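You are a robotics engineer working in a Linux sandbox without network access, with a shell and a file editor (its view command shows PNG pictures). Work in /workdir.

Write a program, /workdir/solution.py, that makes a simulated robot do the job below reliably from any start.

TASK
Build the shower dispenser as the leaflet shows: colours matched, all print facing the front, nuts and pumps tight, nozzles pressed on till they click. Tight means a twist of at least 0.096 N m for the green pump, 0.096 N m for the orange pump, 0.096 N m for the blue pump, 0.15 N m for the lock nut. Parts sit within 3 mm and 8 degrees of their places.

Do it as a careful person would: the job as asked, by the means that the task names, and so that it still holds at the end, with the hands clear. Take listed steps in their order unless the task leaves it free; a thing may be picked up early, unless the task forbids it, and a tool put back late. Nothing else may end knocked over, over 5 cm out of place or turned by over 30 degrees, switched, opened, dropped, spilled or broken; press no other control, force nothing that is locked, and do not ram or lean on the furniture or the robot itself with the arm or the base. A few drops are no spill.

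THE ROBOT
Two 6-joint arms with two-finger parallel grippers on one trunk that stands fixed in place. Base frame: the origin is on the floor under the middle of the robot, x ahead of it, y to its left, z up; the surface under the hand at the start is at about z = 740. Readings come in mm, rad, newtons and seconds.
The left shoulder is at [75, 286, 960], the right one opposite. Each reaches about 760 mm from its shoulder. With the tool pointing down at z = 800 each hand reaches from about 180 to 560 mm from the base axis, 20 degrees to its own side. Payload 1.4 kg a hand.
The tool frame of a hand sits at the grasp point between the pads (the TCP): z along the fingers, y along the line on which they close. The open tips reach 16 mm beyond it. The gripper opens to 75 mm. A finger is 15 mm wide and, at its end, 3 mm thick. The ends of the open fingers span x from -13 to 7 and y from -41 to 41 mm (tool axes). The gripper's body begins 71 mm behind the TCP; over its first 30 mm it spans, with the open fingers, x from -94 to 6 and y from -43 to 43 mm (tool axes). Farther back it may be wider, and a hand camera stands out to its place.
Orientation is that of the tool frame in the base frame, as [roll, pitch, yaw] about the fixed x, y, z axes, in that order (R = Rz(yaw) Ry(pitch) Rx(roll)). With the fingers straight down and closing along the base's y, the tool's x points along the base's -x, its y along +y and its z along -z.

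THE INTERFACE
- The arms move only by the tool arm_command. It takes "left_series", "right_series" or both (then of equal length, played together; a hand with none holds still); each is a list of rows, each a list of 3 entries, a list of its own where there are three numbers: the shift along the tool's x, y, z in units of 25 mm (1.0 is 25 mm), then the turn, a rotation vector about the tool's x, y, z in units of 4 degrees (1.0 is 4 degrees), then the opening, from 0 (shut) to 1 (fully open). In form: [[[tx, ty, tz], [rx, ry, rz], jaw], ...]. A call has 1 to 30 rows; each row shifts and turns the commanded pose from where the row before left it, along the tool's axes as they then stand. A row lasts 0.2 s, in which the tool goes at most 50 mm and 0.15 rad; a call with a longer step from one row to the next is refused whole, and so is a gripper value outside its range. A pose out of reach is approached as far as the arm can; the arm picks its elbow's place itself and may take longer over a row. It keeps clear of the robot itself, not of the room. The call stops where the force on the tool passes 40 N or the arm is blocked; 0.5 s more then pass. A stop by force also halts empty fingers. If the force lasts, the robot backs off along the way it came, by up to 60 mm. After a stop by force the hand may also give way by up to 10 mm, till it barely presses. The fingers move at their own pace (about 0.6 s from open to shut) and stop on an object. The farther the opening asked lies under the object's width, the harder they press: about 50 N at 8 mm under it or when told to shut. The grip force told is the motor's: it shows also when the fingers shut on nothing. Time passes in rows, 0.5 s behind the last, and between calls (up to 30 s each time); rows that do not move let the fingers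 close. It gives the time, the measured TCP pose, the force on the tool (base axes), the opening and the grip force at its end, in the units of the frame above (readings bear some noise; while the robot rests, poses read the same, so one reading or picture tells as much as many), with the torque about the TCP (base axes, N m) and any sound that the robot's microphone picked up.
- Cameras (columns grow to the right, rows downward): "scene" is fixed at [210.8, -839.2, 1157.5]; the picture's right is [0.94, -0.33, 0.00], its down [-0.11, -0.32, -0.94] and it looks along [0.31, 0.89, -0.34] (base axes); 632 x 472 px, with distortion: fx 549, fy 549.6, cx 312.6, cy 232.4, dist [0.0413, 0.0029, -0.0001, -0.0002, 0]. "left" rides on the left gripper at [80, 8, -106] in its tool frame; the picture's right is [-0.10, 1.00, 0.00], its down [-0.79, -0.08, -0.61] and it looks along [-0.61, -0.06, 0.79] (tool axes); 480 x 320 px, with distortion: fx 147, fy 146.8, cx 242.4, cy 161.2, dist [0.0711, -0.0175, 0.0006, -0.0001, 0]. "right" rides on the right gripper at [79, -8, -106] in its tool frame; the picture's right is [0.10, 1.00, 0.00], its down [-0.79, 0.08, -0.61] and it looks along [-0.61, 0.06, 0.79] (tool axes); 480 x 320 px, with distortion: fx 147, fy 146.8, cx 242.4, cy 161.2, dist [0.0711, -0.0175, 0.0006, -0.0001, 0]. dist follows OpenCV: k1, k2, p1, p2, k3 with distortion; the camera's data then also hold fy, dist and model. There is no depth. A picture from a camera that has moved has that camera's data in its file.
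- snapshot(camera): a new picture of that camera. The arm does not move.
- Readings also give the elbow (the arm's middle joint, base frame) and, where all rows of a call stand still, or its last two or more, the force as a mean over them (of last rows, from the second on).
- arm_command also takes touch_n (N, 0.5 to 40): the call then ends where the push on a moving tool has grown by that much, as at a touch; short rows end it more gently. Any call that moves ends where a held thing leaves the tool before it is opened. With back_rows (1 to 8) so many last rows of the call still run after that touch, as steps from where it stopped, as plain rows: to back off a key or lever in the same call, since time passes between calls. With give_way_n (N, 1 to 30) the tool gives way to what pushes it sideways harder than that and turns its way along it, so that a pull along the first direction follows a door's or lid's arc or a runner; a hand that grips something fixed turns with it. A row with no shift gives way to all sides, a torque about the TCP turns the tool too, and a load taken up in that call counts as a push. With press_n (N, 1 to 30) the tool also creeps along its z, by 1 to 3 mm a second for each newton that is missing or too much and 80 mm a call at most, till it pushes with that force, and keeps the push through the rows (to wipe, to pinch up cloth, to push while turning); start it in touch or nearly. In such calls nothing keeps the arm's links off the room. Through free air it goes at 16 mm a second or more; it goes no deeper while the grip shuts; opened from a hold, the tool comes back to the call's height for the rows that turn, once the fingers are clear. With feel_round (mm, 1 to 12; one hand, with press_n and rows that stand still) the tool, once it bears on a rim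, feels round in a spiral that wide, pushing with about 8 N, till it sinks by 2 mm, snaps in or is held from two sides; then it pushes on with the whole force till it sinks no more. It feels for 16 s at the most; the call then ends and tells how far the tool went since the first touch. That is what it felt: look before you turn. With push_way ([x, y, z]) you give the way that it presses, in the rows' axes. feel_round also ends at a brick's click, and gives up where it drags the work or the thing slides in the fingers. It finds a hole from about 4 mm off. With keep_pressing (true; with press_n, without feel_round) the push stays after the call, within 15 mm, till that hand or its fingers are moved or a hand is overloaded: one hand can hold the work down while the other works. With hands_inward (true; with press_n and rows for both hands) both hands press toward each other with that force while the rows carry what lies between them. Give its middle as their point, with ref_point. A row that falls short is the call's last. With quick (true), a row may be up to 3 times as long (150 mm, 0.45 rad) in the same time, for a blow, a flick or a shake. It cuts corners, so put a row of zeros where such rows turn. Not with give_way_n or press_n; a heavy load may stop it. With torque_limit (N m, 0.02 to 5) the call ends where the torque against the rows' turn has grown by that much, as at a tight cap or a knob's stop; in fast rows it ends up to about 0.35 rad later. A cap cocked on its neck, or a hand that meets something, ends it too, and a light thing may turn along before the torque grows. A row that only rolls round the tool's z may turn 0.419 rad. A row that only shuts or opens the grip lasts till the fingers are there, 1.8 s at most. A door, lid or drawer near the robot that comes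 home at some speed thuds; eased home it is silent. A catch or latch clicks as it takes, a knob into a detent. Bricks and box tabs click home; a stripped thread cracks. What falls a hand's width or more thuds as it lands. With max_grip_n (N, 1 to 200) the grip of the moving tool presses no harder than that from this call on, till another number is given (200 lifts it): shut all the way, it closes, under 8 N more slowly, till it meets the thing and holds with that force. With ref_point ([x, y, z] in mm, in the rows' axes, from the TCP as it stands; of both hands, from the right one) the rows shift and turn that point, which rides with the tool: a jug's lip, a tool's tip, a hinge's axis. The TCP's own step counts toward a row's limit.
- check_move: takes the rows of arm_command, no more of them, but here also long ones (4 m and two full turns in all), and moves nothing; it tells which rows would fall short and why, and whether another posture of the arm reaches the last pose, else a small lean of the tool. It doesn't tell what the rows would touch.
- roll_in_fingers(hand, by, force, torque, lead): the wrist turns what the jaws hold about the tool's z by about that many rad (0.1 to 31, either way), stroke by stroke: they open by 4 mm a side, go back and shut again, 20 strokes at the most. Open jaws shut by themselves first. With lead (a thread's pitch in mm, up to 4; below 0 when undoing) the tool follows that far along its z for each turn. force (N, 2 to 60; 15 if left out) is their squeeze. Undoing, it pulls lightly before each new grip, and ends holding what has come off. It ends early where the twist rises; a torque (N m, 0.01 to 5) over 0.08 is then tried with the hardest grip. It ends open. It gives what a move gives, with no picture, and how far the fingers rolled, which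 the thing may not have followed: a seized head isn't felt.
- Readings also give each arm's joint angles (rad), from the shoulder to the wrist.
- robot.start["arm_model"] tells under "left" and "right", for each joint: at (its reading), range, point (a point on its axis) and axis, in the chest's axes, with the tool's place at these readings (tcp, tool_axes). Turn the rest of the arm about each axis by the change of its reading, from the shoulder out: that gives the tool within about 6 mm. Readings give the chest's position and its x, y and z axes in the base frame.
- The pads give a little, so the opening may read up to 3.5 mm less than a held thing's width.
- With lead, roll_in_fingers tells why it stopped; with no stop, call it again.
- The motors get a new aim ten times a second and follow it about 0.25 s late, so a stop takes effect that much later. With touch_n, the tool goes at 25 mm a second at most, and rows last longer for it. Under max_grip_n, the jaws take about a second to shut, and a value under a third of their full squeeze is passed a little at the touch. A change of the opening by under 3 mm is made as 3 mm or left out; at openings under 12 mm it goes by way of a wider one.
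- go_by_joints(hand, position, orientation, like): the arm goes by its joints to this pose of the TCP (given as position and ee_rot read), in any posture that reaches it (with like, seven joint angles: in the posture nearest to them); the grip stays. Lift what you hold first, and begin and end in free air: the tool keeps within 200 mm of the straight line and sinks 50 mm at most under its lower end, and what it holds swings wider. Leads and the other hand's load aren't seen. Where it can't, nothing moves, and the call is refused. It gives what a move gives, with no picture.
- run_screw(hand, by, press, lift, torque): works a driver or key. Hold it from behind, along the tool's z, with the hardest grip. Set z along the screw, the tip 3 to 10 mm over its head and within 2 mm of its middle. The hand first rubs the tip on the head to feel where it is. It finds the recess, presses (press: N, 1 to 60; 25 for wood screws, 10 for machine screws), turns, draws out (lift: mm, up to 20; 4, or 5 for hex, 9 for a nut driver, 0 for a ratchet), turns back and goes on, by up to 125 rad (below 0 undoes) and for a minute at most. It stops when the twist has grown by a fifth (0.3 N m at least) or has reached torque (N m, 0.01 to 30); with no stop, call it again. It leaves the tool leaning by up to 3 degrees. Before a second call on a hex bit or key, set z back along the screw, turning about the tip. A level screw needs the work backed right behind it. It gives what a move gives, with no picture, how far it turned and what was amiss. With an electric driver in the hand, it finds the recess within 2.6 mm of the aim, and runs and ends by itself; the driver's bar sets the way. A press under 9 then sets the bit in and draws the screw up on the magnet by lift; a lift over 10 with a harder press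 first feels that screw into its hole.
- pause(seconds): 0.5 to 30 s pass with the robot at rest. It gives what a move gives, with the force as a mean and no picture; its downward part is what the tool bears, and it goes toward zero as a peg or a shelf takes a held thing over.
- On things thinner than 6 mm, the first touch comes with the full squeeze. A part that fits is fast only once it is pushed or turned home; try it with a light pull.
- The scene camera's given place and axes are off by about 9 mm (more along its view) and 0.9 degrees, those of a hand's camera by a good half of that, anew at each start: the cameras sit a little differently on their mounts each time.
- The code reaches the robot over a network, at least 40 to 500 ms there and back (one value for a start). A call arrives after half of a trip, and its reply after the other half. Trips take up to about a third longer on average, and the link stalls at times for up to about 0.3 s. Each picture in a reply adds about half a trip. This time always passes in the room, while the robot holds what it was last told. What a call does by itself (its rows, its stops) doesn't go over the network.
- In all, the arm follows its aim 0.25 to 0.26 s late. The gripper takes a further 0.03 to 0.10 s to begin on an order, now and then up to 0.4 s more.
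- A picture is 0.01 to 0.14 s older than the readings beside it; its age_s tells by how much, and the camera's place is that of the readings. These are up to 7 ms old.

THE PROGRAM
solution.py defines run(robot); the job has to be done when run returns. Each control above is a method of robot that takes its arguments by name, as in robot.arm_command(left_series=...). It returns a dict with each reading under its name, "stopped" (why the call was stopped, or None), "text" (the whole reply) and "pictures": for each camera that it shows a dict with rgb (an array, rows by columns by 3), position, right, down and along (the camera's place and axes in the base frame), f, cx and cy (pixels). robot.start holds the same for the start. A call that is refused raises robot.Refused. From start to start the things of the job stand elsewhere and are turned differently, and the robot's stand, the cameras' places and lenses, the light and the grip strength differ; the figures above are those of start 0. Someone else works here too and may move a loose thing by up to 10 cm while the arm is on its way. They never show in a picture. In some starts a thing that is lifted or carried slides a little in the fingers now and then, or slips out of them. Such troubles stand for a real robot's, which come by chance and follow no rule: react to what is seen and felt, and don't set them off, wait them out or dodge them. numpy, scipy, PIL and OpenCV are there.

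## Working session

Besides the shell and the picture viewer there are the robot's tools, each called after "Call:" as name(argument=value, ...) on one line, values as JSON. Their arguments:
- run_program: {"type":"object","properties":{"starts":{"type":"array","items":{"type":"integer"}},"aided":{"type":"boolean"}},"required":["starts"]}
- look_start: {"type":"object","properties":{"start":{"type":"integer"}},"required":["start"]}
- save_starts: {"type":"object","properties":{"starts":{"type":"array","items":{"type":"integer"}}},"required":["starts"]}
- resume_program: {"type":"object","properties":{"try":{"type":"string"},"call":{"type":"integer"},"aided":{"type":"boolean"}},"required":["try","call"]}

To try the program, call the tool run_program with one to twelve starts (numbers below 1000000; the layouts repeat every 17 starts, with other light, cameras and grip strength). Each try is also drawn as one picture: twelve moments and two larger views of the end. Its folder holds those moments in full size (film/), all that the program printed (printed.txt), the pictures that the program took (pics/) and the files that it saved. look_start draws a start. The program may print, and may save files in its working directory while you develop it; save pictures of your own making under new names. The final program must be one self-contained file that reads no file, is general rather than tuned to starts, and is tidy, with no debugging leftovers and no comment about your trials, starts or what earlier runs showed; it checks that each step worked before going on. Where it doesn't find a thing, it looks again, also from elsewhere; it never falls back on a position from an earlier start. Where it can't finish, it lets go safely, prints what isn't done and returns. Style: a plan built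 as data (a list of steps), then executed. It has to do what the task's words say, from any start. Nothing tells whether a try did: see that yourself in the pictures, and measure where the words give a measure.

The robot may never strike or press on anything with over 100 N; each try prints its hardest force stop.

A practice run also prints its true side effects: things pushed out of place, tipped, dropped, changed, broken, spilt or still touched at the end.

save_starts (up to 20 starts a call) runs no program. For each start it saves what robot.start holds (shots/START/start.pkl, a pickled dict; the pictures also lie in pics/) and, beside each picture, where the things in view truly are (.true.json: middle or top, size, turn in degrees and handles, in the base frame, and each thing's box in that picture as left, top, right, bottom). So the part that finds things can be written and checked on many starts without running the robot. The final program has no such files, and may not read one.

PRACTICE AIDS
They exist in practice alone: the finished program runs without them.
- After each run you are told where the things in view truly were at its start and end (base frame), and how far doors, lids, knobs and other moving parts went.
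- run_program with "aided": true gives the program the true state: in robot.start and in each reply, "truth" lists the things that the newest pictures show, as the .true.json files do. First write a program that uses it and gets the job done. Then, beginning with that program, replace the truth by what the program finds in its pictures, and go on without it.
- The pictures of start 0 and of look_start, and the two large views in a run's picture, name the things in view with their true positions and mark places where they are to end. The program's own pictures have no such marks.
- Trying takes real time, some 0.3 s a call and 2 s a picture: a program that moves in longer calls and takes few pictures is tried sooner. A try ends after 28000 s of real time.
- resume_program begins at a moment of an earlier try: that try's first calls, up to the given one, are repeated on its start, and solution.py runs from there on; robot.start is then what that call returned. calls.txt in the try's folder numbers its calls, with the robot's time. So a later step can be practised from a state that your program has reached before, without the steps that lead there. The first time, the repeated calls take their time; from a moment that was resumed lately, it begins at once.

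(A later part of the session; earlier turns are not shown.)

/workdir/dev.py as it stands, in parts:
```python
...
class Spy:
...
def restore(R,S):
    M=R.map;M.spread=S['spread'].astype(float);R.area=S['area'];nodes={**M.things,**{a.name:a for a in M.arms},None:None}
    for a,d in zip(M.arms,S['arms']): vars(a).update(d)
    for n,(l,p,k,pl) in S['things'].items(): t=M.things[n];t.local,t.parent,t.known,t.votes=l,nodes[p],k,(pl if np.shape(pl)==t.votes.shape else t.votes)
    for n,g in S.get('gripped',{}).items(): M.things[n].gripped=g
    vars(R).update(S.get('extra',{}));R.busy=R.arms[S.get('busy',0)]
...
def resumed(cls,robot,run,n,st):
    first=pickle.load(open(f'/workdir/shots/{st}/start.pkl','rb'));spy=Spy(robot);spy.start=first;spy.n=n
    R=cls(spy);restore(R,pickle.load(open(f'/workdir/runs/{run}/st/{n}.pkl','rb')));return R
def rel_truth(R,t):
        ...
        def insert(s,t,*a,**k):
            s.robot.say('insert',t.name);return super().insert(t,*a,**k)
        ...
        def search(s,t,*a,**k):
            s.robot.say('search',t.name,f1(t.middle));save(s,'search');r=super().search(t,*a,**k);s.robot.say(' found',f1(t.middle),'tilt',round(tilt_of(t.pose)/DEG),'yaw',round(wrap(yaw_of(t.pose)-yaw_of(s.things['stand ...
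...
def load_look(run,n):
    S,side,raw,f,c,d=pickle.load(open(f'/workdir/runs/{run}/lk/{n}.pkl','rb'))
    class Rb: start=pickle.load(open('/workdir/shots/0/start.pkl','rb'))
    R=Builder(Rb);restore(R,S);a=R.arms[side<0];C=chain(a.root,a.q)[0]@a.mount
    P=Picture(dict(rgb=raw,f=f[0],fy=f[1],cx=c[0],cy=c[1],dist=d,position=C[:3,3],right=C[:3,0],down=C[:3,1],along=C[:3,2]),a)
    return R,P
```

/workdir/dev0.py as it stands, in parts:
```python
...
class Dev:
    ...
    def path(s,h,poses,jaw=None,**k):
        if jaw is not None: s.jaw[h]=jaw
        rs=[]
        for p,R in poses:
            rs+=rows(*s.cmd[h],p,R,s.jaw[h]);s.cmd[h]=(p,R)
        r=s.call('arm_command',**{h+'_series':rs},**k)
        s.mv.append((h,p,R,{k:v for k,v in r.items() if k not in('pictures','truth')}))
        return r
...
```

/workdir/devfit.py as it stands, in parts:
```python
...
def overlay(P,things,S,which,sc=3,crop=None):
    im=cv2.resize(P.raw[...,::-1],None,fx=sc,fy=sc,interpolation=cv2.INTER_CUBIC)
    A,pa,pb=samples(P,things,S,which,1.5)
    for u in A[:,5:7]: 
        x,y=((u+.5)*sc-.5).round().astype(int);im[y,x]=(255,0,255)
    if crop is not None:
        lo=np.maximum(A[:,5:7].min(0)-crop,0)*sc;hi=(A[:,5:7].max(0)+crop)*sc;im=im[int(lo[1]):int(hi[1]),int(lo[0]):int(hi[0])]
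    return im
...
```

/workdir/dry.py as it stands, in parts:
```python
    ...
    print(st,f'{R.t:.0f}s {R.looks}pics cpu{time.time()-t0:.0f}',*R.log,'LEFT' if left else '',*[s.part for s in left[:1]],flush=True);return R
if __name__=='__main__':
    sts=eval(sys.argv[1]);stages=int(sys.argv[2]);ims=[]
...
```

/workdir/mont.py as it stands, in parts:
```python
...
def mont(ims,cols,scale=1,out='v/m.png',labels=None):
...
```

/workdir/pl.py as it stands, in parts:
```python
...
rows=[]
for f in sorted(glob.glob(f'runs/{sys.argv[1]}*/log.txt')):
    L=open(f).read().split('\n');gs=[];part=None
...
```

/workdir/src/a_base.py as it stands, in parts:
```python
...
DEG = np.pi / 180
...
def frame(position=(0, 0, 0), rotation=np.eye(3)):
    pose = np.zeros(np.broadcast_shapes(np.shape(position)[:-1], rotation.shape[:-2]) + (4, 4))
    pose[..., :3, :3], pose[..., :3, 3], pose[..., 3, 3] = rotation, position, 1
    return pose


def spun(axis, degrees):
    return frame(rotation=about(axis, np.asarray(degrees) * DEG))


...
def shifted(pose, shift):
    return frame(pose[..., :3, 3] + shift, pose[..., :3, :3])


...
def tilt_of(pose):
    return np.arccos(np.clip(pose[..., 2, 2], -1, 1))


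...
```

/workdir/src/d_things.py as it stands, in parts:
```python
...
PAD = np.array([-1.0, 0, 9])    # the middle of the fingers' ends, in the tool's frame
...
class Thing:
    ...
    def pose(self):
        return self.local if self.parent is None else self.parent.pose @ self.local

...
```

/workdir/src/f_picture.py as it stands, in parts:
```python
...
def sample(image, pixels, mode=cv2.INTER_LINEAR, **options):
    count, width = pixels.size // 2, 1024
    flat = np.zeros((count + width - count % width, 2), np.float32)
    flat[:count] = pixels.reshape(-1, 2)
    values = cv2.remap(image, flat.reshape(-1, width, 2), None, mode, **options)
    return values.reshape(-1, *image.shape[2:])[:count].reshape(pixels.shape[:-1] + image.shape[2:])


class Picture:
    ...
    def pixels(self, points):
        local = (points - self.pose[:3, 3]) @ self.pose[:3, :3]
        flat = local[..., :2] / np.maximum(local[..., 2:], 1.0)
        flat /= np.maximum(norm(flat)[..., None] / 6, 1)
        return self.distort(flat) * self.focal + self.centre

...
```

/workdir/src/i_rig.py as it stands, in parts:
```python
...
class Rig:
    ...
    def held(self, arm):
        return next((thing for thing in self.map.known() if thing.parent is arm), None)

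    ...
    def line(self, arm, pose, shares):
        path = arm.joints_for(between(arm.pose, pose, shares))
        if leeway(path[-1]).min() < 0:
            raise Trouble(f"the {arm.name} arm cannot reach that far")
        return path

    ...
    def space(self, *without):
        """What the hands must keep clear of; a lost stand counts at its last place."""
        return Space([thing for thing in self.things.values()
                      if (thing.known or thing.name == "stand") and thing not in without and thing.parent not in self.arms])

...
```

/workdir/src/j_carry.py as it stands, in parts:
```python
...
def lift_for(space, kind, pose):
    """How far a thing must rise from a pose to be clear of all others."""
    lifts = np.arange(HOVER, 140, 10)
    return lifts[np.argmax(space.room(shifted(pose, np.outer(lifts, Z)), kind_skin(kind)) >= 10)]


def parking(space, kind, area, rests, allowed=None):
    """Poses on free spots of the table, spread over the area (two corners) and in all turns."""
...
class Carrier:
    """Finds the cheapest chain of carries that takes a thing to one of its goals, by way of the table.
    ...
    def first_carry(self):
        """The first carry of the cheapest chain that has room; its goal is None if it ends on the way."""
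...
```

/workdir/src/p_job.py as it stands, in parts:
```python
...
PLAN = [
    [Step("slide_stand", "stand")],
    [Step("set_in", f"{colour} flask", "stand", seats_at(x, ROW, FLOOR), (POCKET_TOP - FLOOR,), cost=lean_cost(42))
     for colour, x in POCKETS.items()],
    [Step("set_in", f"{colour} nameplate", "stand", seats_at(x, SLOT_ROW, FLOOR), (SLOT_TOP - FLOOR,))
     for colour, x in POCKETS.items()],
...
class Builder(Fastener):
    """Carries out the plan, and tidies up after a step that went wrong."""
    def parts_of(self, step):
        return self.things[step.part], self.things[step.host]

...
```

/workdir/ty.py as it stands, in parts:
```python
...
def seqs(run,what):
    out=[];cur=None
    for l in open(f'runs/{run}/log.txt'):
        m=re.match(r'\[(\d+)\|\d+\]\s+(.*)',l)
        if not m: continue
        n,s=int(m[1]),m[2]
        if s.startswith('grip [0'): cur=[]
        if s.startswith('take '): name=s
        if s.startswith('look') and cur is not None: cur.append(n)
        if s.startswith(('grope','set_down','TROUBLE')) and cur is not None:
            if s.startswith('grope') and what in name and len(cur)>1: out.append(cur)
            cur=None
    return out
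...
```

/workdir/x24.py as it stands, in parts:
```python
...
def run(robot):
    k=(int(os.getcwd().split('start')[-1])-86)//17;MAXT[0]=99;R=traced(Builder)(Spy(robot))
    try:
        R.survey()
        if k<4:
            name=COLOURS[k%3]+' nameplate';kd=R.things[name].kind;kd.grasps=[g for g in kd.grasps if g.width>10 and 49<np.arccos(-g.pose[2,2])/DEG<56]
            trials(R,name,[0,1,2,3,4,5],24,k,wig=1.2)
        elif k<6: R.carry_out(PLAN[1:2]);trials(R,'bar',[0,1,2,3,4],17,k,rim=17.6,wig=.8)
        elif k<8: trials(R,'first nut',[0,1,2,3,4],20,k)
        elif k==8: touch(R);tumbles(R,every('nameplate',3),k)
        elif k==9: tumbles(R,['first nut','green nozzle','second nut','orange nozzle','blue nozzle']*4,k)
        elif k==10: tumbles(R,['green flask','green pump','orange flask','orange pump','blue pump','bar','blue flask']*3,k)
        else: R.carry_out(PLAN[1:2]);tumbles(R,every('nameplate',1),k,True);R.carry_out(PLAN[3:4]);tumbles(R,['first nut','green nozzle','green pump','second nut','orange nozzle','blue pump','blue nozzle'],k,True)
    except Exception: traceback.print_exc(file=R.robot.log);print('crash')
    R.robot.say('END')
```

```bash
cd /workdir; awk -F'[][|]' '$2>=33 && $2<=42' runs/036_start1102/log.txt | cut -c1-200; python3 - <<'EOF'
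import sys;sys.path.insert(0,'/workdir')
from dev import *
ims=[];lab=[]
for run,n in [('036_start1102',35),('036_start1102',45),('036_start1102',59),('036_start1102',370),('036_start1102',372),('036_start1102',406)]:
    R,P=load_look(run,n);ims.append(overlay(R.map,P,sc=1,hand=False));lab.append(n)
mont(ims,3,1,labels=lab)
EOF
```

```text
[33|55]  look r bad
[33|55] unknown []
[33|55] == state 33 survey
[33|55] STEP stand
[33|55] take second nut right [443.1,-40.7,740] head 37 pitch 10 w 21.4
[35|89]  look r snut:.67  bad bar
[37|93]  ease miss [0.2,-0.1,1.3] [0,-0,-0.1] lag [0.6,2.7,0.5,-2.2,-0.3,0.8]
[38|94]  grip [0] -> 0.0 41.4
[38|94] TROUBLE stand the fingers did not close on the second nut ['attempt', 'slide_stand', 'put_aside', 'fetch', 'take', 'take', 'close_on']
[38|94] == state 38 trouble
[38|94] STEP stand
[38|94]  rebase 1 1
[41|97]  grip [9] -> 9.9 0.1
[42|101] take green flask left [489.1,191.1,740.1] head -16 pitch 25 w 22.9
```

View /workdir/v/m.png

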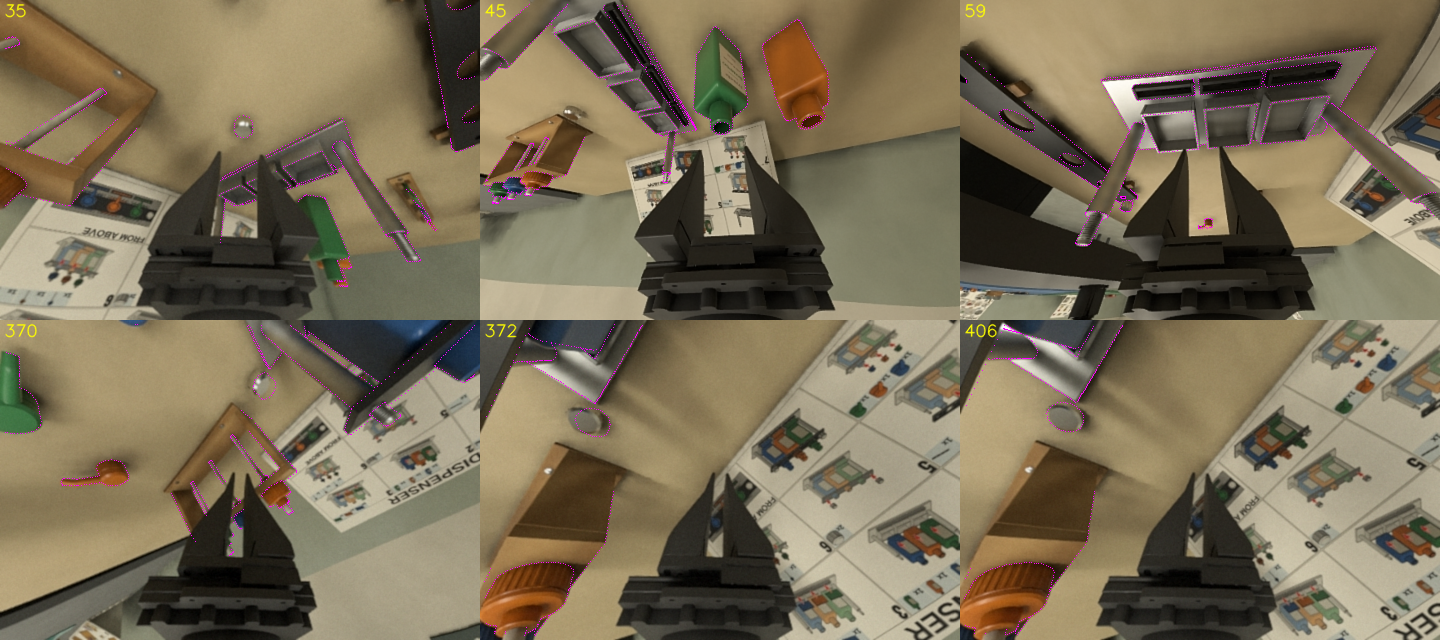

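```bash
cd /workdir; cat src/h_space.py; cat src/c_kin.py; cat > ng.py <<'EOF'
from dev import *
def load_state(run,n):
    class Rb: start=pickle.load(open('/workdir/shots/0/start.pkl','rb'))
    R=Builder(Rb);restore(R,pickle.load(open(f'/workdir/runs/{run}/st/{n}.pkl','rb')));return R
def step_of(name): return [s for st in PLAN for s in st if s.part==name][0]
def why(R,name):
    s=step_of(name);t,h=R.parts_of(s);goals=h.pose@shifted(s.seats,s.entry*Z);sp=R.space(t);spots=parking(sp,t.kind,R.area,t.kind.parks)
    C=Carrier(R.arms,sp,t,goals,spots,s.cost);print('parks',len(spots),'lifts',lift_for(sp,t.kind,t.pose),lift_for(sp,t.kind,goals[-1]))
    n=C.parks
    def rep():
        for nm,rows in(('take',C.costs[:1]),('ptake',C.costs[1:1+n]),('pset',C.costs[1+n:1+2*n]),('goal',C.costs[1+2*n:])):
            cols=np.flatnonzero(np.isfinite(rows).any(0));print(nm,len(cols),sorted({(C.holds[c][0].name[0],round(np.arccos(np.clip(-C.holds[c][1].pose[2,2],-1,1))/DEG)) for c in cols}))
    rep();r=C.first_carry();print(r and r[3:]);rep();return C
if __name__=='__main__':
    why(load_state('036_start1089',365),'green pump')
    why(load_state('036_start1102',406),'second nut')
EOF
python3 ng.py
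```

```text
# ---------------------------------------------------------------- free space

PLATFORM_EDGE, PLATFORM_TOP = 168.0, 865.0


@functools.lru_cache(40)
def hand_skin(side, opening, corners=False):
    """Points on the hand, closer together towards the fingertips; or its corners alone."""
    solids = hand_solids(side, opening)
    if corners:
        return np.vstack([solid.corners for solid in solids])
    return np.vstack([solid.skin(5 if solid.centre[2] > -20 else 9) for solid in solids]).astype(np.float32)


@functools.cache
def kind_skin(kind):
    return np.vstack([solid.skin(7) for solid in kind.solids]).astype(np.float32)


class Space:
    """A height map of the things on the table, widened by several margins."""
    CELL, CORNER, CELLS = 2.0, np.array([60.0, -760.0]), np.array([450, 760])
    MARGINS = np.array([1, 3, 6, 10, 16, 50])

    def __init__(self, things):
        height = np.zeros(self.CELLS, np.float32)
        height[:int((PLATFORM_EDGE - self.CORNER[0]) / self.CELL)] = PLATFORM_TOP
        for thing in things:
            for solid in thing.kind.solids:
                self.stamp(height, solid, thing.pose)
        self.maps = []
        for margin in self.MARGINS:
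            disc = cv2.getStructuringElement(cv2.MORPH_ELLIPSE, [2 * int(margin / self.CELL) + 1] * 2)
            self.maps.append(cv2.dilate(height, disc) + np.float32(margin))
        self.maps = np.array(self.maps).reshape(len(self.MARGINS), -1)

    def stamp(self, height, solid, pose):
        corners = (apply(pose, solid.corners)[:, :2] - self.CORNER) / self.CELL
        low, high = np.clip([corners.min(0) - 1, corners.max(0) + 2], 0, self.CELLS).astype(int)
        cells = grid(np.arange(low[0], high[0]), np.arange(low[1], high[1]))
        planes = solid.planes @ inverse(pose)
        outside = ((cells + 0.5) * self.CELL + self.CORNER) @ planes[:, :2].T + planes[:, 3] - 0.8
        level = -outside / np.where(np.abs(planes[:, 2]) < 1e-6, 1e-6, planes[:, 2])
        top = np.where(planes[:, 2] > -1e-6, level, np.inf).min(1)
        there = top > np.where(planes[:, 2] > -1e-6, TABLE, level).max(1)
        np.maximum.at(height, tuple(cells[there].T), top[there] - 0.8)

    def cells(self, points):
        cells = np.clip((points[..., :2] - self.CORNER) / self.CELL, 0, self.CELLS - 1).astype(np.int32)
        return cells[..., 0] * self.CELLS[1] + cells[..., 1]

    def room(self, poses, points):
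        """For each pose, the widest margin that these points keep; 0 where they touch."""
        room = np.zeros(len(poses))
        for rows in np.array_split(np.arange(len(poses)), 1 + len(poses) // 200):
            placed = apply(poses[rows].astype(np.float32), points)
            cells, z = self.cells(placed), placed[..., 2]
            clear = z.min(1, initial=np.inf) > TABLE + 0.8
            for margin, height in zip(self.MARGINS[:-1], self.maps):
                clear[clear] = (z[clear] > height[cells[clear]]).all(1)
                room[rows[clear]] = margin
        return room

    def arm_room(self, arm, q, points):
        """The same for postures of an arm, with its wrist and forearm; the robot shuns itself by its own readings."""
        tools, joints, _ = chain(arm.root, q)
        links = np.stack([joints[:, 4], joints[:, 3], joints[:, 2:4].mean(1)], 1)
        clear = (links[..., 2] > np.maximum(self.maps[-1][self.cells(links)], TABLE + 50)).all(1)
        clear &= norm((apply(tools, CAMERA) - arm.root)[:, :2]) > 92
        near = clear & (tools[:, 0, 3] < PLATFORM_EDGE + 200) & (tools[:, 2, 3] < PLATFORM_TOP + 60)
        placed = apply(tools[near].astype(np.float32), points)
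        clear[near] = ((placed[..., 0] > PLATFORM_EDGE + 5) | (placed[..., 2] > PLATFORM_TOP + 5)).all(1)
        return self.room(arm.tool_at(q), points) * clear

    def route(self, arm, start, goal, points):
        """Postures to pass from one posture to another with these points of the hand and its load."""
        @functools.cache
        def room_between(a, b):
            a, b = np.array(a), np.array(b)
            q = np.linspace(a, b, 2 + int(np.abs(b - a) @ [500, 450, 350, 250, 200, 150] / 14))
            return self.arm_room(arm, q[1:], points).min()

        def ways_out(q):
            pose = arm.tool_at(q)
            inward = unit((arm.root - pose[:3, 3]) * [1, 1, 0])
            sideways = np.array([0 * X, 50 * inward, 120 * inward, -60 * inward, -90 * X])
            poses = shifted(pose, np.vstack([sideways + rise * Z for rise in (0, 35, 70, 110, 160, 220)])[1:])
            return [q, *arm.joints_for(poses[arm.leeway(poses).min(1) > 0.04])]

        ends = np.maximum(self.arm_room(arm, np.array([start, goal]), points), 0)
        hubs = [[], *[[np.r_[yaw, HOME[1:5], roll]] for yaw, roll in ((start[0], start[5]), (goal[0], goal[5]))]]
        routes = [np.array([start, a, *hub, b, goal]) for a in ways_out(start) for b in ways_out(goal) for hub in hubs]
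        routes.sort(key=lambda route: norm(np.diff(route, axis=0) * [4, 4, 3, 2, 2, 1]).sum())
        for margin in (16, 10, 6, 3):
            for route in routes:
                needs = [min(margin, ends[0]), *[margin] * (len(route) - 3), min(margin, ends[1])]
                if all(norm(b - a) < 1e-9 or room_between(tuple(a), tuple(b)) >= need
                       for a, b, need in zip(route, route[1:], needs)):
                    return [b for a, b in zip(route, route[1:]) if norm(b - a) > 1e-9]
        raise Trouble(f"no free way for the {arm.name} arm")


# ---------------------------------------------------------------- kinematics
# Joint angles here are yaw, three pitches, the wrist's bend and its roll, alike for both arms.

SHOULDER, UPPER_ARM, FOREARM, WRIST = 20.0, 264.0, np.array([245.0, 0, 60.0]), 74.0
TCP = np.array([44.0, 0, 166.3])        # from the wrist, in the tool's axes
CAMERA = np.array([88.0, 0, -120])      # the middle of its housing, in the tool's frame
DOWN = np.diag([-1.0, 1, -1])
LOWEST = np.array([-2.4, -1.53, -1.15, -3.1, -1.53, -2.05])
HIGHEST = np.array([2.4, 2.05, 1.48, -0.04, 1.53, 2.05])
HOME = np.array([0.0, -0.12, 0.22, -0.35, 0, 0])
STIFFNESS = np.array([80.0, 80, 80, 10, 10, 10])     # N m for each rad
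FRICTION = np.array([3, 9.5, 8, 5.5, 4.5, 5.5]) / 1000   # rad by which a joint trails its aim


def aimed(position, heading, pitch=0.0, roll=0.0):
    """A tool pose that leans towards a heading; the camera lies behind it, unless rolled. In degrees."""
    return frame(position) @ spun(Z, heading) @ spun(Y, -np.asarray(pitch)) @ spun(Z, roll) @ frame(rotation=DOWN)


def chain(root, q):
    """The tool's pose, and a point on each joint's axis with that axis."""
    yaw = about(Z, q[..., 0])
    upper, fore, wrist = (yaw @ about(Y, q[..., 1:k].sum(-1)) for k in (2, 3, 4))
    bend = wrist @ about(X, q[..., 4])
    tool = bend @ about(Z, q[..., 5]) @ DOWN
    links = [root + 0 * yaw[..., 0], yaw[..., 0] * SHOULDER, upper[..., 2] * UPPER_ARM,
             fore @ FOREARM, wrist[..., 2] * -WRIST, 0 * yaw[..., 0]]
    points = np.cumsum(np.stack(links, -2), -2)
    axes = np.stack([yaw[..., 2], *[yaw[..., 1]] * 3, wrist[..., 0], bend[..., 2]], -2)
    return frame(points[..., 5, :] + tool @ TCP, tool), points, axes


def joints_for(root, pose):
    """Joint angles that give the tool this pose; out of reach, the elbow's is beyond its range."""
    x, y, z = np.moveaxis(apply(pose, -TCP) - root, -1, 0)
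    yaw = np.arctan2(y, x)
    hand = about(Z, -yaw) @ pose[..., :3, :3] @ DOWN
    pitch = np.arctan2(hand[..., 0, 2], hand[..., 2, 2])
    bend = -np.arcsin(np.clip(hand[..., 1, 2], -1, 1))
    roll = np.arctan2(hand[..., 1, 0], hand[..., 1, 1])
    out, up = np.hypot(x, y) - SHOULDER + WRIST * np.sin(pitch), z + WRIST * np.cos(pitch)
    span = np.hypot(out, up)
    corner = (UPPER_ARM ** 2 + span ** 2 - FOREARM @ FOREARM) / (2 * UPPER_ARM * span)
    upper = np.arctan2(out, up) - np.arccos(np.clip(corner, -1, 1))
    fore = np.arctan2(out - UPPER_ARM * np.sin(upper), up - UPPER_ARM * np.cos(upper))
    fore = (fore - np.arctan2(FOREARM[0], FOREARM[2]) + 2) % (2 * np.pi) - 2
    return np.stack([yaw, upper, fore - upper, pitch - fore, bend, roll], -1)


def leeway(q):
    """How far each joint angle stays inside its range."""
    return np.minimum(q - LOWEST, HIGHEST - q)


def weight_torques(root, q):
    """Roughly what the arm's own weight puts on each joint, in N m."""
    tool, points, axes = chain(root, q)
    middles = (points[..., 1:4, :] + points[..., 2:5, :]) / 2
    centres = [*np.moveaxis(middles, -2, 0), apply(tool, [-36, 0, -120])]
    torques = np.zeros(q.shape)
    for centre, newtons, joints in zip(centres, (13, 10, 4.5, 11), (2, 3, 4, 6)):
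        moments = (np.cross(centre[..., None, :] - points, -Z * newtons / 1000) * axes).sum(-1)
        torques[..., :joints] += moments[..., :joints]
    return torques


def load_torques(root, q, wrench, point=None):
    """The joint torques with which the tool exerts a force (N) at a point, and a torque (N m)."""
    tool, points, axes = chain(root, q)
    point = tool[..., :3, 3] if point is None else point
    arms = (point[..., None, :] - points) / 1000
    return ((np.cross(arms, wrench[..., None, :3]) + wrench[..., None, 3:]) * axes).sum(-1)
parks 87 lifts 45.0 125.0
take 10 [('r', 52), ('r', 62), ('r', 72), ('r', 82)]
ptake 26 [('l', 42), ('l', 52), ('l', 62), ('l', 72), ('l', 82), ('l', 122), ('l', 130), ('r', 42), ('r', 52), ('r', 62), ('r', 72), ('r', 82), ('r', 122), ('r', 130)]
pset 48 [('l', 30), ('l', 40), ('l', 42), ('l', 52), ('l', 62), ('l', 72), ('l', 82), ('l', 122), ('l', 130), ('r', 30), ('r', 40), ('r', 42), ('r', 52), ('r', 62), ('r', 72), ('r', 82), ('r', 122), ('r', 130)]
goal 408 [('l', 30), ('l', 40), ('l', 42), ('l', 52), ('l', 62), ('l', 72), ('l', 82), ('r', 10), ('r', 20), ('r', 30), ('r', 40), ('r', 42), ('r', 52), ('r', 62), ('r', 72), ('r', 82)]
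None
take 0 []
ptake 26 [('l', 42), ('l', 52), ('l', 62), ('l', 72), ('l', 82), ('l', 122), ('l', 130), ('r', 42), ('r', 52), ('r', 62), ('r', 72), ('r', 82), ('r', 122), ('r', 130)]
pset 48 [('l', 30), ('l', 40), ('l', 42), ('l', 52), ('l', 62), ('l', 72), ('l', 82), ('l', 122), ('l', 130), ('r', 30), ('r', 40), ('r', 42), ('r', 52), ('r', 62), ('r', 72), ('r', 82), ('r', 122), ('r', 130)]
goal 408 [('l', 30), ('l', 40), ('l', 42), ('l', 52), ('l', 62), ('l', 72), ('l', 82), ('r', 10), ('r', 20), ('r', 30), ('r', 40), ('r', 42), ('r', 52), ('r', 62), ('r', 72), ('r', 82)]
parks 336 lifts 45.0 45.0
take 118 [('l', 30), ('l', 40), ('l', 50), ('r', 0), ('r', 10), ('r', 15), ('r', 20), ('r', 30), ('r', 40), ('r', 50)]
ptake 384 [('l', 0), ('l', 10), ('l', 15), ('l', 20), ('l', 30), ('l', 40), ('l', 41), ('l', 50), ('l', 55), ('l', 57), ('l', 68), ('l', 75), ('l', 85), ('l', 95), ('l', 105), ('l', 112), ('l', 123), ('l', 125), ('l', 139), ('r', 0), ('r', 10), ('r', 15), ('r', 20), ('r', 30), ('r', 40), ('r', 41), ('r', 50), ('r', 55), ('r', 57), ('r', 68), ('r', 75), ('r', 85), ('r', 95), ('r', 105), ('r', 112), ('r', 123), ('r', 125), ('r', 139)]
pset 458 [('l', 0), ('l', 10), ('l', 15), ('l', 20), ('l', 30), ('l', 40), ('l', 41), ('l', 50), ('l', 55), ('l', 57), ('l', 68), ('l', 75), ('l', 85), ('l', 95), ('l', 105), ('l', 112), ('l', 123), ('l', 125), ('l', 131), ('l', 139), ('l', 147), ('r', 0), ('r', 10), ('r', 15), ('r', 20), ('r', 30), ('r', 40), ('r', 41), ('r', 50), ('r', 55), ('r', 57), ('r', 68), ('r', 75), ('r', 85), ('r', 95), ('r', 105), ('r', 112), ('r', 123), ('r', 125), ('r', 131), ('r', 139), ('r', 147)]
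goal 456 [('l', 20), ('l', 30), ('l', 40), ('l', 41), ('l', 50), ('l', 55), ('l', 57), ('l', 68), ('l', 75), ('l', 85), ('r', 0), ('r', 10), ('r', 15), ('r', 20), ('r', 30), ('r', 40), ('r', 41), ('r', 50), ('r', 55), ('r', 57), ('r', 68), ('r', 75), ('r', 85)]
None
take 0 []
ptake 384 [('l', 0), ('l', 10), ('l', 15), ('l', 20), ('l', 30), ('l', 40), ('l', 41), ('l', 50), ('l', 55), ('l', 57), ('l', 68), ('l', 75), ('l', 85), ('l', 95), ('l', 105), ('l', 112), ('l', 123), ('l', 125), ('l', 139), ('r', 0), ('r', 10), ('r', 15), ('r', 20), ('r', 30), ('r', 40), ('r', 41), ('r', 50), ('r', 55), ('r', 57), ('r', 68), ('r', 75), ('r', 85), ('r', 95), ('r', 105), ('r', 112), ('r', 123), ('r', 125), ('r', 139)]
pset 458 [('l', 0), ('l', 10), ('l', 15), ('l', 20), ('l', 30), ('l', 40), ('l', 41), ('l', 50), ('l', 55), ('l', 57), ('l', 68), ('l', 75), ('l', 85), ('l', 95), ('l', 105), ('l', 112), ('l', 123), ('l', 125), ('l', 131), ('l', 139), ('l', 147), ('r', 0), ('r', 10), ('r', 15), ('r', 20), ('r', 30), ('r', 40), ('r', 41), ('r', 50), ('r', 55), ('r', 57), ('r', 68), ('r', 75), ('r', 85), ('r', 95), ('r', 105), ('r', 112), ('r', 123), ('r', 125), ('r', 131), ('r', 139), ('r', 147)]
goal 456 [('l', 20), ('l', 30), ('l', 40), ('l', 41), ('l', 50), ('l', 55), ('l', 57), ('l', 68), ('l', 75), ('l', 85), ('r', 0), ('r', 10), ('r', 15), ('r', 20), ('r', 30), ('r', 40), ('r', 41), ('r', 50), ('r', 55), ('r', 57), ('r', 68), ('r', 75), ('r', 85)]
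```

```bash
cd /workdir; awk -F'[][|]' '$2>=285 && $2<=305' runs/036_start1089/log.txt | cut -c1-200 | sed -e 's/ [gob]nam:[-.0-9]*//g; s/ [fs]nut:[-.0-9]*//g'; python3 - <<'EOF'
import sys;sys.path.insert(0,'/workdir')
from dev import *
ims=[];lab=[]
for run,n in [('036_start1089',k) for k in (299,303,305,307,311,363)]:
    try: R,P=load_look(run,n)
    except Exception: continue
    ims.append(overlay(R.map,P,sc=2,hand=False,crop=(120,10,360,200)));lab.append(n)
mont(ims,3,1,labels=lab)
EOF
```

```text
[285|678]  look r stand:.77 bar:.96 gfla:.00 ofla:.00 bfla:.70  bad
[285|678] == state 285 done second nut
[285|678] STEP green pump
[285|678] take green pump right [509.7,-475.1,749.7] head -19 pitch 30 w 31.8
[287|684]  look r gpum:.82  bad
[289|688]  ease miss [-5.3,-2.3,4.9] [-0.1,0.2,-0.6] lag [7.4,19.5,-8.5,-13,4.2,1.2]
[290|691]  ease miss [-4.4,-0.4,0.3] [-0,0.4,-0.3] lag [7.4,21.1,-16,-13.3,6.4,1.4]
[291|692]  grip [0] -> 30.9 51.7
[293|694]  look r gpum:.67  bad
[295|699]  look r stand:.68 bar:.87 gfla:.67 ofla:.83 bfla:.92 gpum:.76  bad
[295|699] insert green pump
[296|702]  ease miss [-1.1,-1.4,1.7] [-0.1,0.7,-0.5] lag [3.3,-5.4,16.4,-22.8,-1.6,6.6]
[297|702]  look r stand:.68 bar:.85 gfla:.66 ofla:.84 bfla:.91 gpum:.78  bad
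[298|705]  ease miss [-1.2,-1.5,-0] [-0.1,0.6,-0.4] lag [4.6,-5.6,15,-23.7,-1.6,8.9]
[299|705]  look r stand:.74 bar:.86 gfla:.65 ofla:.80 bfla:.87 gpum:.76  bad
[300|708]  ease miss [-0.9,-1.5,1.2] [-0.2,0.3,0] lag [5.6,-5.2,20,-24,-1.9,4.6]
[301|708]  look r stand:.71 bar:.87 gfla:.70 ofla:.87 bfla:.89 gpum:.78  bad
[302|710]  ease miss [-2.4,-0.4,0.3] [-0.2,0.6,-0.2] lag [3.6,-6.8,22.3,-26.6,-2.3,11.3]
[303|710]  look r stand:.69 bar:.85 gfla:.63 ofla:.82 bfla:.89 gpum:.78  bad
[304|714]  ease miss [-3.9,-1.9,1.7] [-0.3,0.6,-0.1] lag [3.4,0.5,17.5,-30,-1.6,11.7]
[305|714]  look r stand:.73 bar:.86 gfla:.72 ofla:.76 bfla:.94 gpum:.80  bad
[305|714]  feel_in True [0,0,0] -3.7
[305|714] insert green pump
```

View /workdir/v/m.png

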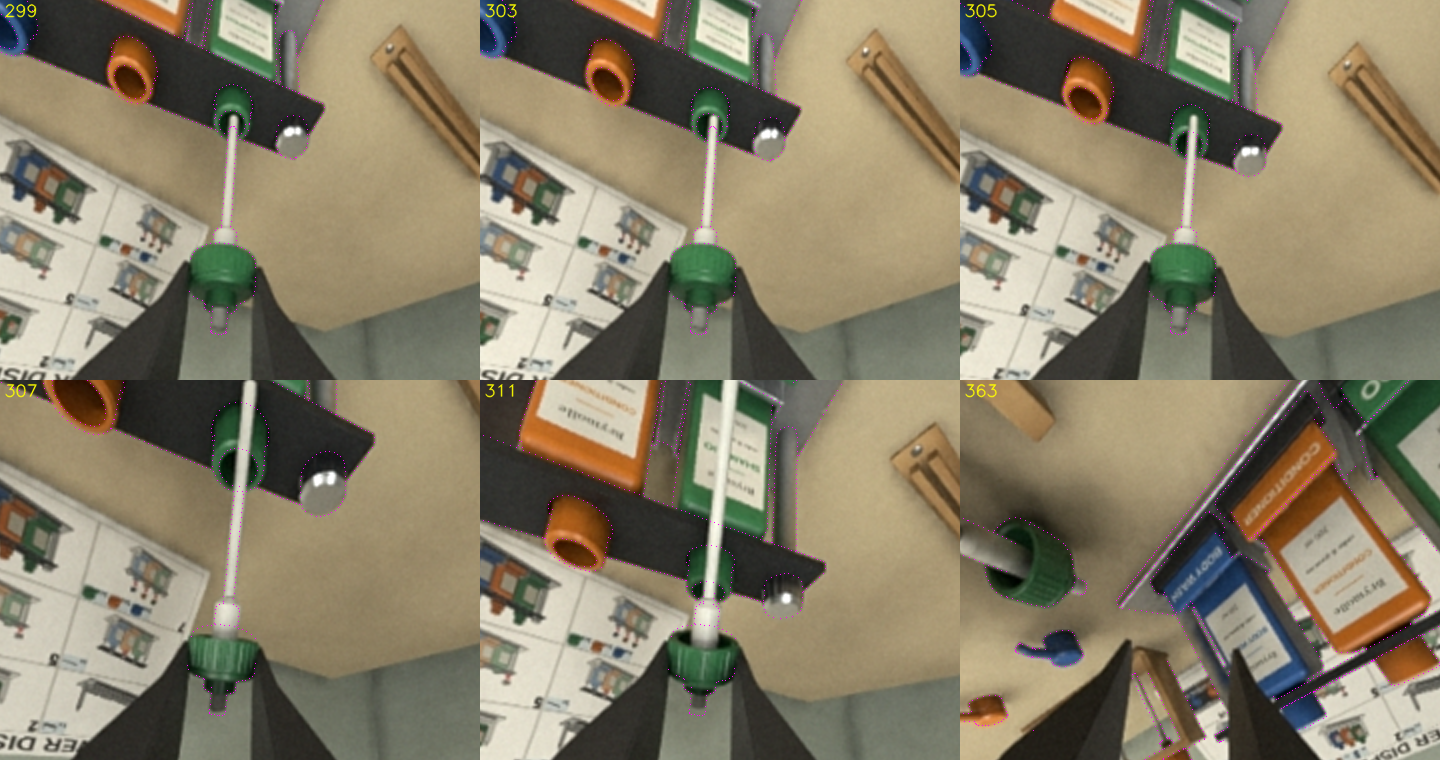

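```bash
cd /workdir; grep -h " press \|TROUBLE" runs/036_start1101/log.txt runs/036_start1104/log.txt | cut -c1-220; grep -h " press " runs/036_*/log.txt | cut -d']' -f2- | awk '{print $2,$4,$6}' | sort | uniq -c | sort -k2,2 -k4,4n | awk '{printf "%s; ",$0}'; echo; n=$(grep -n "STEP blue nozzle" runs/036_start1101/log.txt | head -1 | cut -d: -f1); sed -n "$n,\$p" runs/036_start1101/log.txt | sed -e 's/ [gob]nam:[-.0-9]*//g; s/ [fs]nut:[-.0-9]*//g; s/ [gob]fla:[-.0-9]*//g; s/ [gob]pum:[-.0-9]*//g' | grep -v "== state" | cut -c1-190 | head -70
```

```text
[42|114] TROUBLE stand the stand slipped out of the fingers ['attempt', 'slide_stand', 'slide_along', 'slide_along', 'drag_along', 'follow', 'send', 'call']
[571|1356]  press False soft 5.1 calls 7 [0.6,0,-2.1] [-0.2,-0.8,0.1] [-3.6,-0.2,20.9]
[577|1369] TROUBLE green nozzle the green nozzle did not click ['attempt', 'click_on']
[606|1431]  press True soft 4.2 calls 8 [1.3,0.3,-5.3] [0.5,0.3,0.2] [-1.3,-0.3,27.4]
[649|1512]  press True soft 4.2 calls 7 [0.8,-1.1,-6] [-0.2,0.1,-0.1] [-1.6,-0.1,23.1]
[655|1522] TROUBLE blue nozzle the arm was stopped: stopped in row 5 (right hand): the force on the tool passed its limit at 40 N (the readings are from after the stop); the commanded pose is now the measured one ['attem
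[685|1588]  press True soft 4.7 calls 7 [1.1,0.3,-5.5] [-0.5,0.2,0] [-0.6,1.1,18.7]
[496|1132] TROUBLE green nozzle the fingers did not close on the green nozzle ['attempt', 'click_on', 'bring', 'fetch', 'take', 'take', 'close_on']
[518|1189] TROUBLE green nozzle the fingers did not get round the green nozzle ['attempt', 'click_on', 'bring', 'fetch', 'take', 'take', 'close_on']
[557|1278]  press True soft 3.8 calls 7 [2.1,-1.1,-5.8] [-0.5,0.2,0.1] [-3.5,-0.6,23.5]
[584|1327]  press True soft 3.3 calls 8 [1.3,0.1,-5.6] [-0.2,-0,0.1] [-1.6,0.5,28.2]
[624|1403]  press True soft 2.8 calls 8 [-0.3,-0.2,-5.5] [-0.5,0.5,0.1] [1.9,0.9,26.7]
      1 False 5.1 7;       1 True 3.8 6;       1 True 3.5 7;       1 True 3.8 7;       1 True 4.0 7;       1 True 4.3 7;       1 True 4.9 7;       2 True 3.2 7;       2 True 3.6 7;       2 True 4.2 7;       2 True 5.3 7;       3 True 3.4 7;       4 True 4.7 7;       1 True 2.8 8;       1 True 3.3 8;       1 True 3.4 8;       1 True 3.6 8;       1 True 4.1 8;       1 True 4.2 8;       1 True 4.5 8;       2 True 3.7 8; 
[652|1516] STEP blue nozzle
[652|1516] take blue nozzle right [402.2,-253.1,739.9] head 33 pitch 20 w 21.2
[654|1520]  look r bnoz:.97  bad gfla ofla onam
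[655|1522] !! arm_command stopped in row 5 (right hand): the force on the tool passed its limit at 40 N (the readings are from after the stop); the commanded pose is now the measured one ['s
[655|1522] TROUBLE blue nozzle the arm was stopped: stopped in row 5 (right hand): the force on the tool passed its limit at 40 N (the readings are from after the stop); the commanded pose i
[655|1522] STEP blue nozzle
[655|1522]  rebase 0 19
[658|1527] take blue nozzle right [401.8,-253.9,739.9] head 3 pitch 40 w 21.2
[660|1530]  look r bnoz:.95  bad gfla bar bnam
[661|1534]  ease miss [1,0.7,1.5] [0.1,-0.4,0.1] lag [-1.6,4.3,-1.7,5.5,-0,0.8]
[662|1535]  grip [0] -> 20.7 49.6
[664|1536]  look r bnoz:.79  bad gfla bar snut
[666|1541]  look r stand:.76 bar:.83 gnoz:.64 onoz:.96 bnoz:.83  bad
[666|1541] insert blue nozzle
[667|1544]  ease miss [-0.2,0.5,-0.2] [-0.1,0.1,-0] lag [-1.7,-4,5.6,-5.7,1.2,1.7]
[668|1544]  look r stand:.87 bar:.84 gnoz:.83 onoz:.86 bnoz:.80  bad
[669|1548]  ease miss [2.3,0.6,1.7] [0.3,-0.6,-0] lag [0.2,-0.2,3.9,6.5,2.9,-0.3]
[670|1550]  grope 1 at [4.0e-02,1.9e+00,1.3e+02] miss [0,1.9,1.2] [0.4,0.2,0.1]
[671|1556]  grope 25 at [1.4,1.1,133.5] miss [1.4,1.1,1.3] [0.3,-0.3,-0.1]
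[672|1560]  grope 7 at [16.4,-7.7,124.1] miss [5,-8.8,-7.8] [-1.9,-0.7,0.2]
[673|1563]  grope 7 at [-8.4,-0.4,133.3] miss [0.1,-1.5,1.3] [-0.2,-0.1,0]
[674|1565]  grope 4 at [-0.7,2.7,132.6] miss [-4.7,6.8,5.4] [1.7,0.7,-0.2]
[674|1565]  caught False
[675|1572]  grope 25 at [-1.2,-2,131] miss [-1.2,-2,-1.2] [-0.5,-0.1,0.2]
[676|1575]  grope 7 at [1.4,-1.8,130.9] miss [-7.4,0.2,1.4] [0.1,1,0.4]
[677|1578]  grope 7 at [-6.7,-3.7,130.4] miss [4.6,-1.6,0.8] [-0.1,-0.7,-0.3]
[678|1581]  grope 4 at [-1.3,-2.4,129.5] miss [1.3,0.3,0.4] [0,-0.5,-0.3]
[678|1581]  caught True
[678|1581]  feel_on True [0,0,0] -4.5
[683|1586]  rebase 0 100
[684|1587] !! go_by_joints None ['heard: snap']
[685|1588]  press True soft 4.7 calls 7 [1.1,0.3,-5.5] [-0.5,0.2,0] [-0.6,1.1,18.7]
[687|1590]  grip [30] -> 30.0 0.0
[689|1595] END cpu 220.348839305 pics 190
```

```bash
cd /workdir; sed -n 125,180p src/f_picture.py; cat > tp.py <<'EOF'
from dev import *
import glob,re
def tip_swing(M,picture,load):
    swings=np.arange(-25,25.1,.5)
    poses=load.parent.pose@frame(PAD)@spun(Y,swings)@frame(-PAD)@load.local
    across=5.5*np.outer([0,-1,1],load.local[1,:3])
    probes=(np.outer(np.arange(-11,12,2),Z)[:,None]+across).reshape(-1,3)
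    pts=np.einsum('sij,pj->spi',poses[:,:3,:3],probes)+poses[:,None,:3,3]
    light=sample((picture.raw*picture.gain).min(-1),picture.pixels(pts)).reshape(len(swings),-1,3)
    ridge=np.clip((light[...,0]-light[...,1:].max(-1))/30,0,1)
    sc=ridge[:,6:].mean(1)-ridge[:,:6].mean(1)
    k=sc.argmax();far=np.abs(swings-swings[k])>6
    return swings[k],sc[k],sc[far].max(),sc[50]
if __name__=='__main__':
  for run in sorted(glob.glob(f'runs/{sys.argv[1]}*')):
    state_=0;line=[]
    for l in open(run+'/log.txt'):
        m=re.match(r'\[(\d+)\|\d+\]\s+(.*)',l)
        if not m: continue
        if m[2].startswith('take') : state_=1 if 'pump' in m[2] else 0;cnt=0
        if m[2].startswith('grip [0') and state_==1: state_=2;line.append('|')
        if m[2].startswith('feel_in'): state_=0
        if m[2].startswith('look') and state_==2 and cnt<3:
            cnt+=1;R,P=load_look(run[5:],int(m[1]));t=R.held(P.arm)
            if not t: continue
            s=tip_swing(R.map,P,t);tr=re.search(r'pum:\S+ true\S+t(\d+)',l)
            line.append(f'{s[0]:.1f}({s[1]:.1f}/{s[2]:.1f})'.replace('0.','.')+(f't{tr[1]}e{tilt_of(t.pose)/DEG:.0f}' if tr and cnt==3 else ''))
    print(run[-4:],*line,flush=True)
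EOF
(python3 tp.py 035 > v/d1.txt 2>&1 &); python3 tp.py 036; sleep 3; cat v/d1.txt
```

```text
        answer[ridges] = 0.5 * (profile[:, 4:-4] - (profile[:, 8:] + profile[:, :-8]) / 2)[ridges].mean(-1)
        before, here, after, steps = answer[:, :-2], answer[:, 1:-1], answer[:, 2:], steps[5:-5]
        merit = ((here >= before) & (here > after)) * np.maximum(here, 0) * np.exp(-(steps / reach) ** 2 / 2)
        best = np.arange(len(pixels)), merit.argmax(1)
        bend = np.minimum(before[best] - 2 * here[best] + after[best], -1e-6)
        offsets = steps[best[1]] + np.clip(0.25 * (before[best] - after[best]) / bend, -0.25, 0.25)
        return offsets, (merit[best] > 0) * here[best] ** 2 / (here[best] ** 2 + 12)


class Backdrop:
    """A picture together with what the hand and the known things hide or explain in it."""

    def __init__(self, picture, things):
        self.picture = picture
        cells = grid(*[np.arange(COARSE // 2, size + COARSE, COARSE) for size in picture.size[::-1]])[:, ::-1]
        depth, paint, _ = picture.cast(cells.reshape(-1, len(np.unique(cells[:, 0])), 2), things)
        self.depth, self.paint = cv2.erode(depth.astype(np.float32), np.ones((3, 3))), paint
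        self.maps = {}

    def enlarged(self, coarse):
        width, height = self.picture.size
        return coarse.repeat(COARSE, 0).repeat(COARSE, 1)[:height, :width]

    def open_map(self, paint):
        """A paint's likeness, with zeros where a known thing has that paint."""
        if paint not in self.maps:
            alike = [PAINTS.index(name) for name in (("steel", "white", "black") if paint in ("grey", "white") else [paint])]
            taken = cv2.dilate(np.isin(self.paint, alike).astype(np.uint8), np.ones((3, 3)))
            likeness = self.picture.likeness[paint]
            if paint == "orange":
                wooden = self.enlarged(self.paint == PAINTS.index("wood"))
                likeness = np.where(wooden, np.minimum(likeness, -self.picture.likeness["wood"]), likeness)
            self.maps[paint] = (likeness * self.enlarged(taken == 0)).astype(np.int16)
        return self.maps[paint]

    def paint_at(self, paint, points, distance):
        """From -1 to 1, how much these points look like a paint; zero where that is hidden or explained."""
        pixels = self.picture.pixels(points)
        free = sample(self.depth, pixels / COARSE - 0.33, mode=cv2.INTER_NEAREST) > distance - 12
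        return sample(self.open_map(paint), pixels) * free / 100

    def evidence(self, kind, poses):
        """For each pose: how well the marks' outlines agree with the picture, and how much of them is in view."""
        total, eyes = np.zeros((2, len(poses))), apply(inverse(poses), self.picture.pose[:3, 3])
        for mark in kind.marks:
            facing = mark.faces @ eyes.T > (mark.faces * mark.points).sum(-1)[..., None]
            point, pose = np.nonzero(facing[0] != facing[1])
            placed = np.einsum("nij,...nj->...ni", poses[pose, :3, :3], mark.probes[:, :, point], optimize=True)
            distance = norm(eyes[pose] - mark.points[point])
            inside, outside = self.paint_at(mark.paint, (placed + poses[pose, :3, 3]).astype(np.float32), distance)
            seen = (inside != 0) & (outside != 0)
            weights = mark.lengths[point] * np.minimum(1, 250 / distance) * mark.share
            weights /= np.bincount(pose, mark.lengths[point], len(poses))[pose]
            for row, values in zip(total, (seen * (inside - outside) / 2, seen)):
                row += np.bincount(pose, weights * values.mean(0), len(poses))
        return total
1088 | 2.0(.8/.4) 1.5(1.0/.5) 2.0(1.0/.6) | 1.5(.9/.6) 2.0(1.0/.4) 2.5(1.0/.5) | -6.0(.8/.4) 2.0(1.0/.4) 2.0(1.0/.3)
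1089 | 4.0(.7/.4) 5.0(1.0/.3) 5.0(.9/.4) | -16.5(1.0/.7) 1.5(1.0/.3) 2.0(.9/.2) | 2.5(.8/.2) 2.0(1.0/.4) 2.0(1.0/.2)
1091 | 2.0(1.0/.6) 2.0(1.0/.2) 1.5(1.0/.1) | 1.5(.7/.2) 2.0(1.0/.2) 2.5(.9/.2) | 2.0(.9/.6) 2.0(1.0/.3) 1.5(1.0/.2)
1093 | 1.5(.8/.6) 1.0(1.0/.4) 2.0(1.0/.5) | 1.5(.8/.5) 2.0(1.0/.4) 2.0(1.0/.5) | 4.0(.9/.3) 4.0(1.0/.3) 4.5(1.0/.3)
1094 | 1.0(.7/.3) 1.5(1.0/.3) 1.5(.9/.3) | -1.5(1.0/.8) 2.0(1.0/.3) 2.0(1.0/.3) | 1.5(.9/.6) 2.0(1.0/.2) 2.0(.9/.3)
1096 | 1.5(.8/.5) 2.5(.9/.5) 1.5(1.0/.4) | 1.5(.3/.3) 1.0(.8/.5) 2.0(.9/.5) | .5(.7/.4) 1.5(1.0/.7) 1.5(1.0/.6)
1097 | .5(.8/.3) 2.0(1.0/.3) 2.5(1.0/.2) | .0(.6/.5) 1.5(.9/.2) 1.5(.8/.4) | 4.5(.9/.6) 2.0(1.0/.3) 2.0(1.0/.4)
1100 | 1.0(.7/.5) 2.0(1.0/.3) 2.0(1.0/.3) | 1.5(.9/.4) 2.0(1.0/.2) 2.5(.9/.2) | 2.0(.6/.4) 1.5(1.0/.2) 2.0(1.0/.2)
1101 | 1.5(.8/.4) 1.5(1.0/.4) 1.5(1.0/.4) | .5(.8/.7) 2.0(1.0/.2) 1.5(.9/.2) | 1.5(.7/.6) 1.5(1.0/.9) 2.0(1.0/.4)
1102
1103 | 1.5(.8/.5) 2.0(1.0/.9) 2.0(1.0/.8) | 2.0(.9/.4) 2.0(1.0/.2) 1.5(.8/.7) | 1.0(.7/.3) 2.0(1.0/.3) 2.0(.9/.3)
1104 | 1.5(.7/.4) 2.5(1.0/.3) 2.0(1.0/.2) | 2.0(.9/.3) 2.0(1.0/.4) 2.5(1.0/.2) | 2.0(.9/.3) 3.0(.9/.5) 2.0(.9/.4)
1072 | 1.5(.7/.5) 2.0(1.0/.6) 1.5(1.0/.5)t1e0 | 2.0(.9/.4) 2.0(1.0/.5) 2.0(.9/.5)t1e0 | 1.5(.6/.4) 1.5(1.0/.3) 2.0(1.0/.4)t1e0
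1073 | 2.5(.8/.5) 2.0(1.0/.3) 1.5(.8/.3)t2e2 | 5.5(.6/.3) 1.5(1.0/.5) 2.0(.9/.4)t1e1 | 1.5(.8/.3) 2.0(1.0/.5) 2.0(.9/.5)t1e1
1075 | 1.5(.7/.4) 1.5(.8/.8) 2.0(1.0/.6)t2e1 | 3.0(.9/.6) 2.0(.8/.4) 2.0(1.0/.6)t2e1 | 4.5(.8/.2) 2.0(1.0/.6) 2.0(1.0/.6)t1e0
1076 | 1.5(.7/.4) 1.5(1.0/.2) 2.0(1.0/.3)t1e0 | -12.0(.9/.8) 2.5(.8/.2) 1.5(.9/.3)t2e1 | 1.5(.6/.4) 1.5(1.0/.4) 2.0(1.0/.3)t1e1
1078 | 1.5(.8/.5) 3.0(1.0/.1) 2.0(1.0/.2)t1e1 | 2.0(.8/.4) 2.0(1.0/.1) 2.0(1.0/.1)t2e2 | 1.5(.8/.3) 2.0(1.0/.8) 2.0(1.0/.7)t1e1
1079 | 1.0(.6/.3) 14.0(.2/.2) .5(.9/.5)t3e3 | -7.0(.5/.4) 1.5(.9/.3) 1.5(1.0/.3)t2e1 | 3.5(.9/.1) 4.0(.9/.2) 4.0(1.0/.2)t3e0
1080 | 1.5(1.0/.2) .5(.9/.4) .0(.8/.4)t1e0 | 1.0(.7/.3) 1.5(.9/.2) 1.5(1.0/.1)t1e1 | .5(.6/.4) 1.5(1.0/.5) 1.5(1.0/.5)t1e1
1081 | 1.0(.6/.5) 1.0(.9/.5) 1.5(1.0/.3)t1e1 | 1.5(1.0/.5) 2.0(.8/.8) 1.5(1.0/.5)t1e0 | 4.5(.8/.3) 2.0(1.0/.4) 1.5(1.0/.3)t0e0
1082 | 1.5(.6/.3) 2.0(.9/.5) 2.0(1.0/.4)t1e1 | 1.5(.7/.2) 1.5(1.0/.4) 2.5(.9/.5)t1e1 | 1.5(.8/.5) 2.0(1.0/.4) 1.5(1.0/.5)t1e1
1083 | 1.5(.9/.3) 1.5(.9/.7) 1.5(1.0/.4)t0e1 | 1.0(.7/.3) 1.5(.9/.4) 2.0(1.0/.3)t1e1 | 1.5(.8/.3) 1.5(.8/.6) 2.0(1.0/.5)t2e2
1084 | 1.0(.8/.4) 2.0(.9/.2) 2.0(1.0/.3)t1e1 | .5(.7/.3) 2.0(1.0/.2) 2.0(1.0/.3)t1e1 | 1.0(.8/.5) 2.0(.9/.3) 2.5(.9/.2)t2e1
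1086 | 2.0(1.0/.3) 1.5(1.0/.4) 6.5(1.0/.2)t1e0 | 2.0(.9/.2) 2.0(.8/.2) 2.0(1.0/.4)t1e1 | 1.5(.7/.5) 1.5(1.0/.1) 2.0(1.0/.2)t1e1
```

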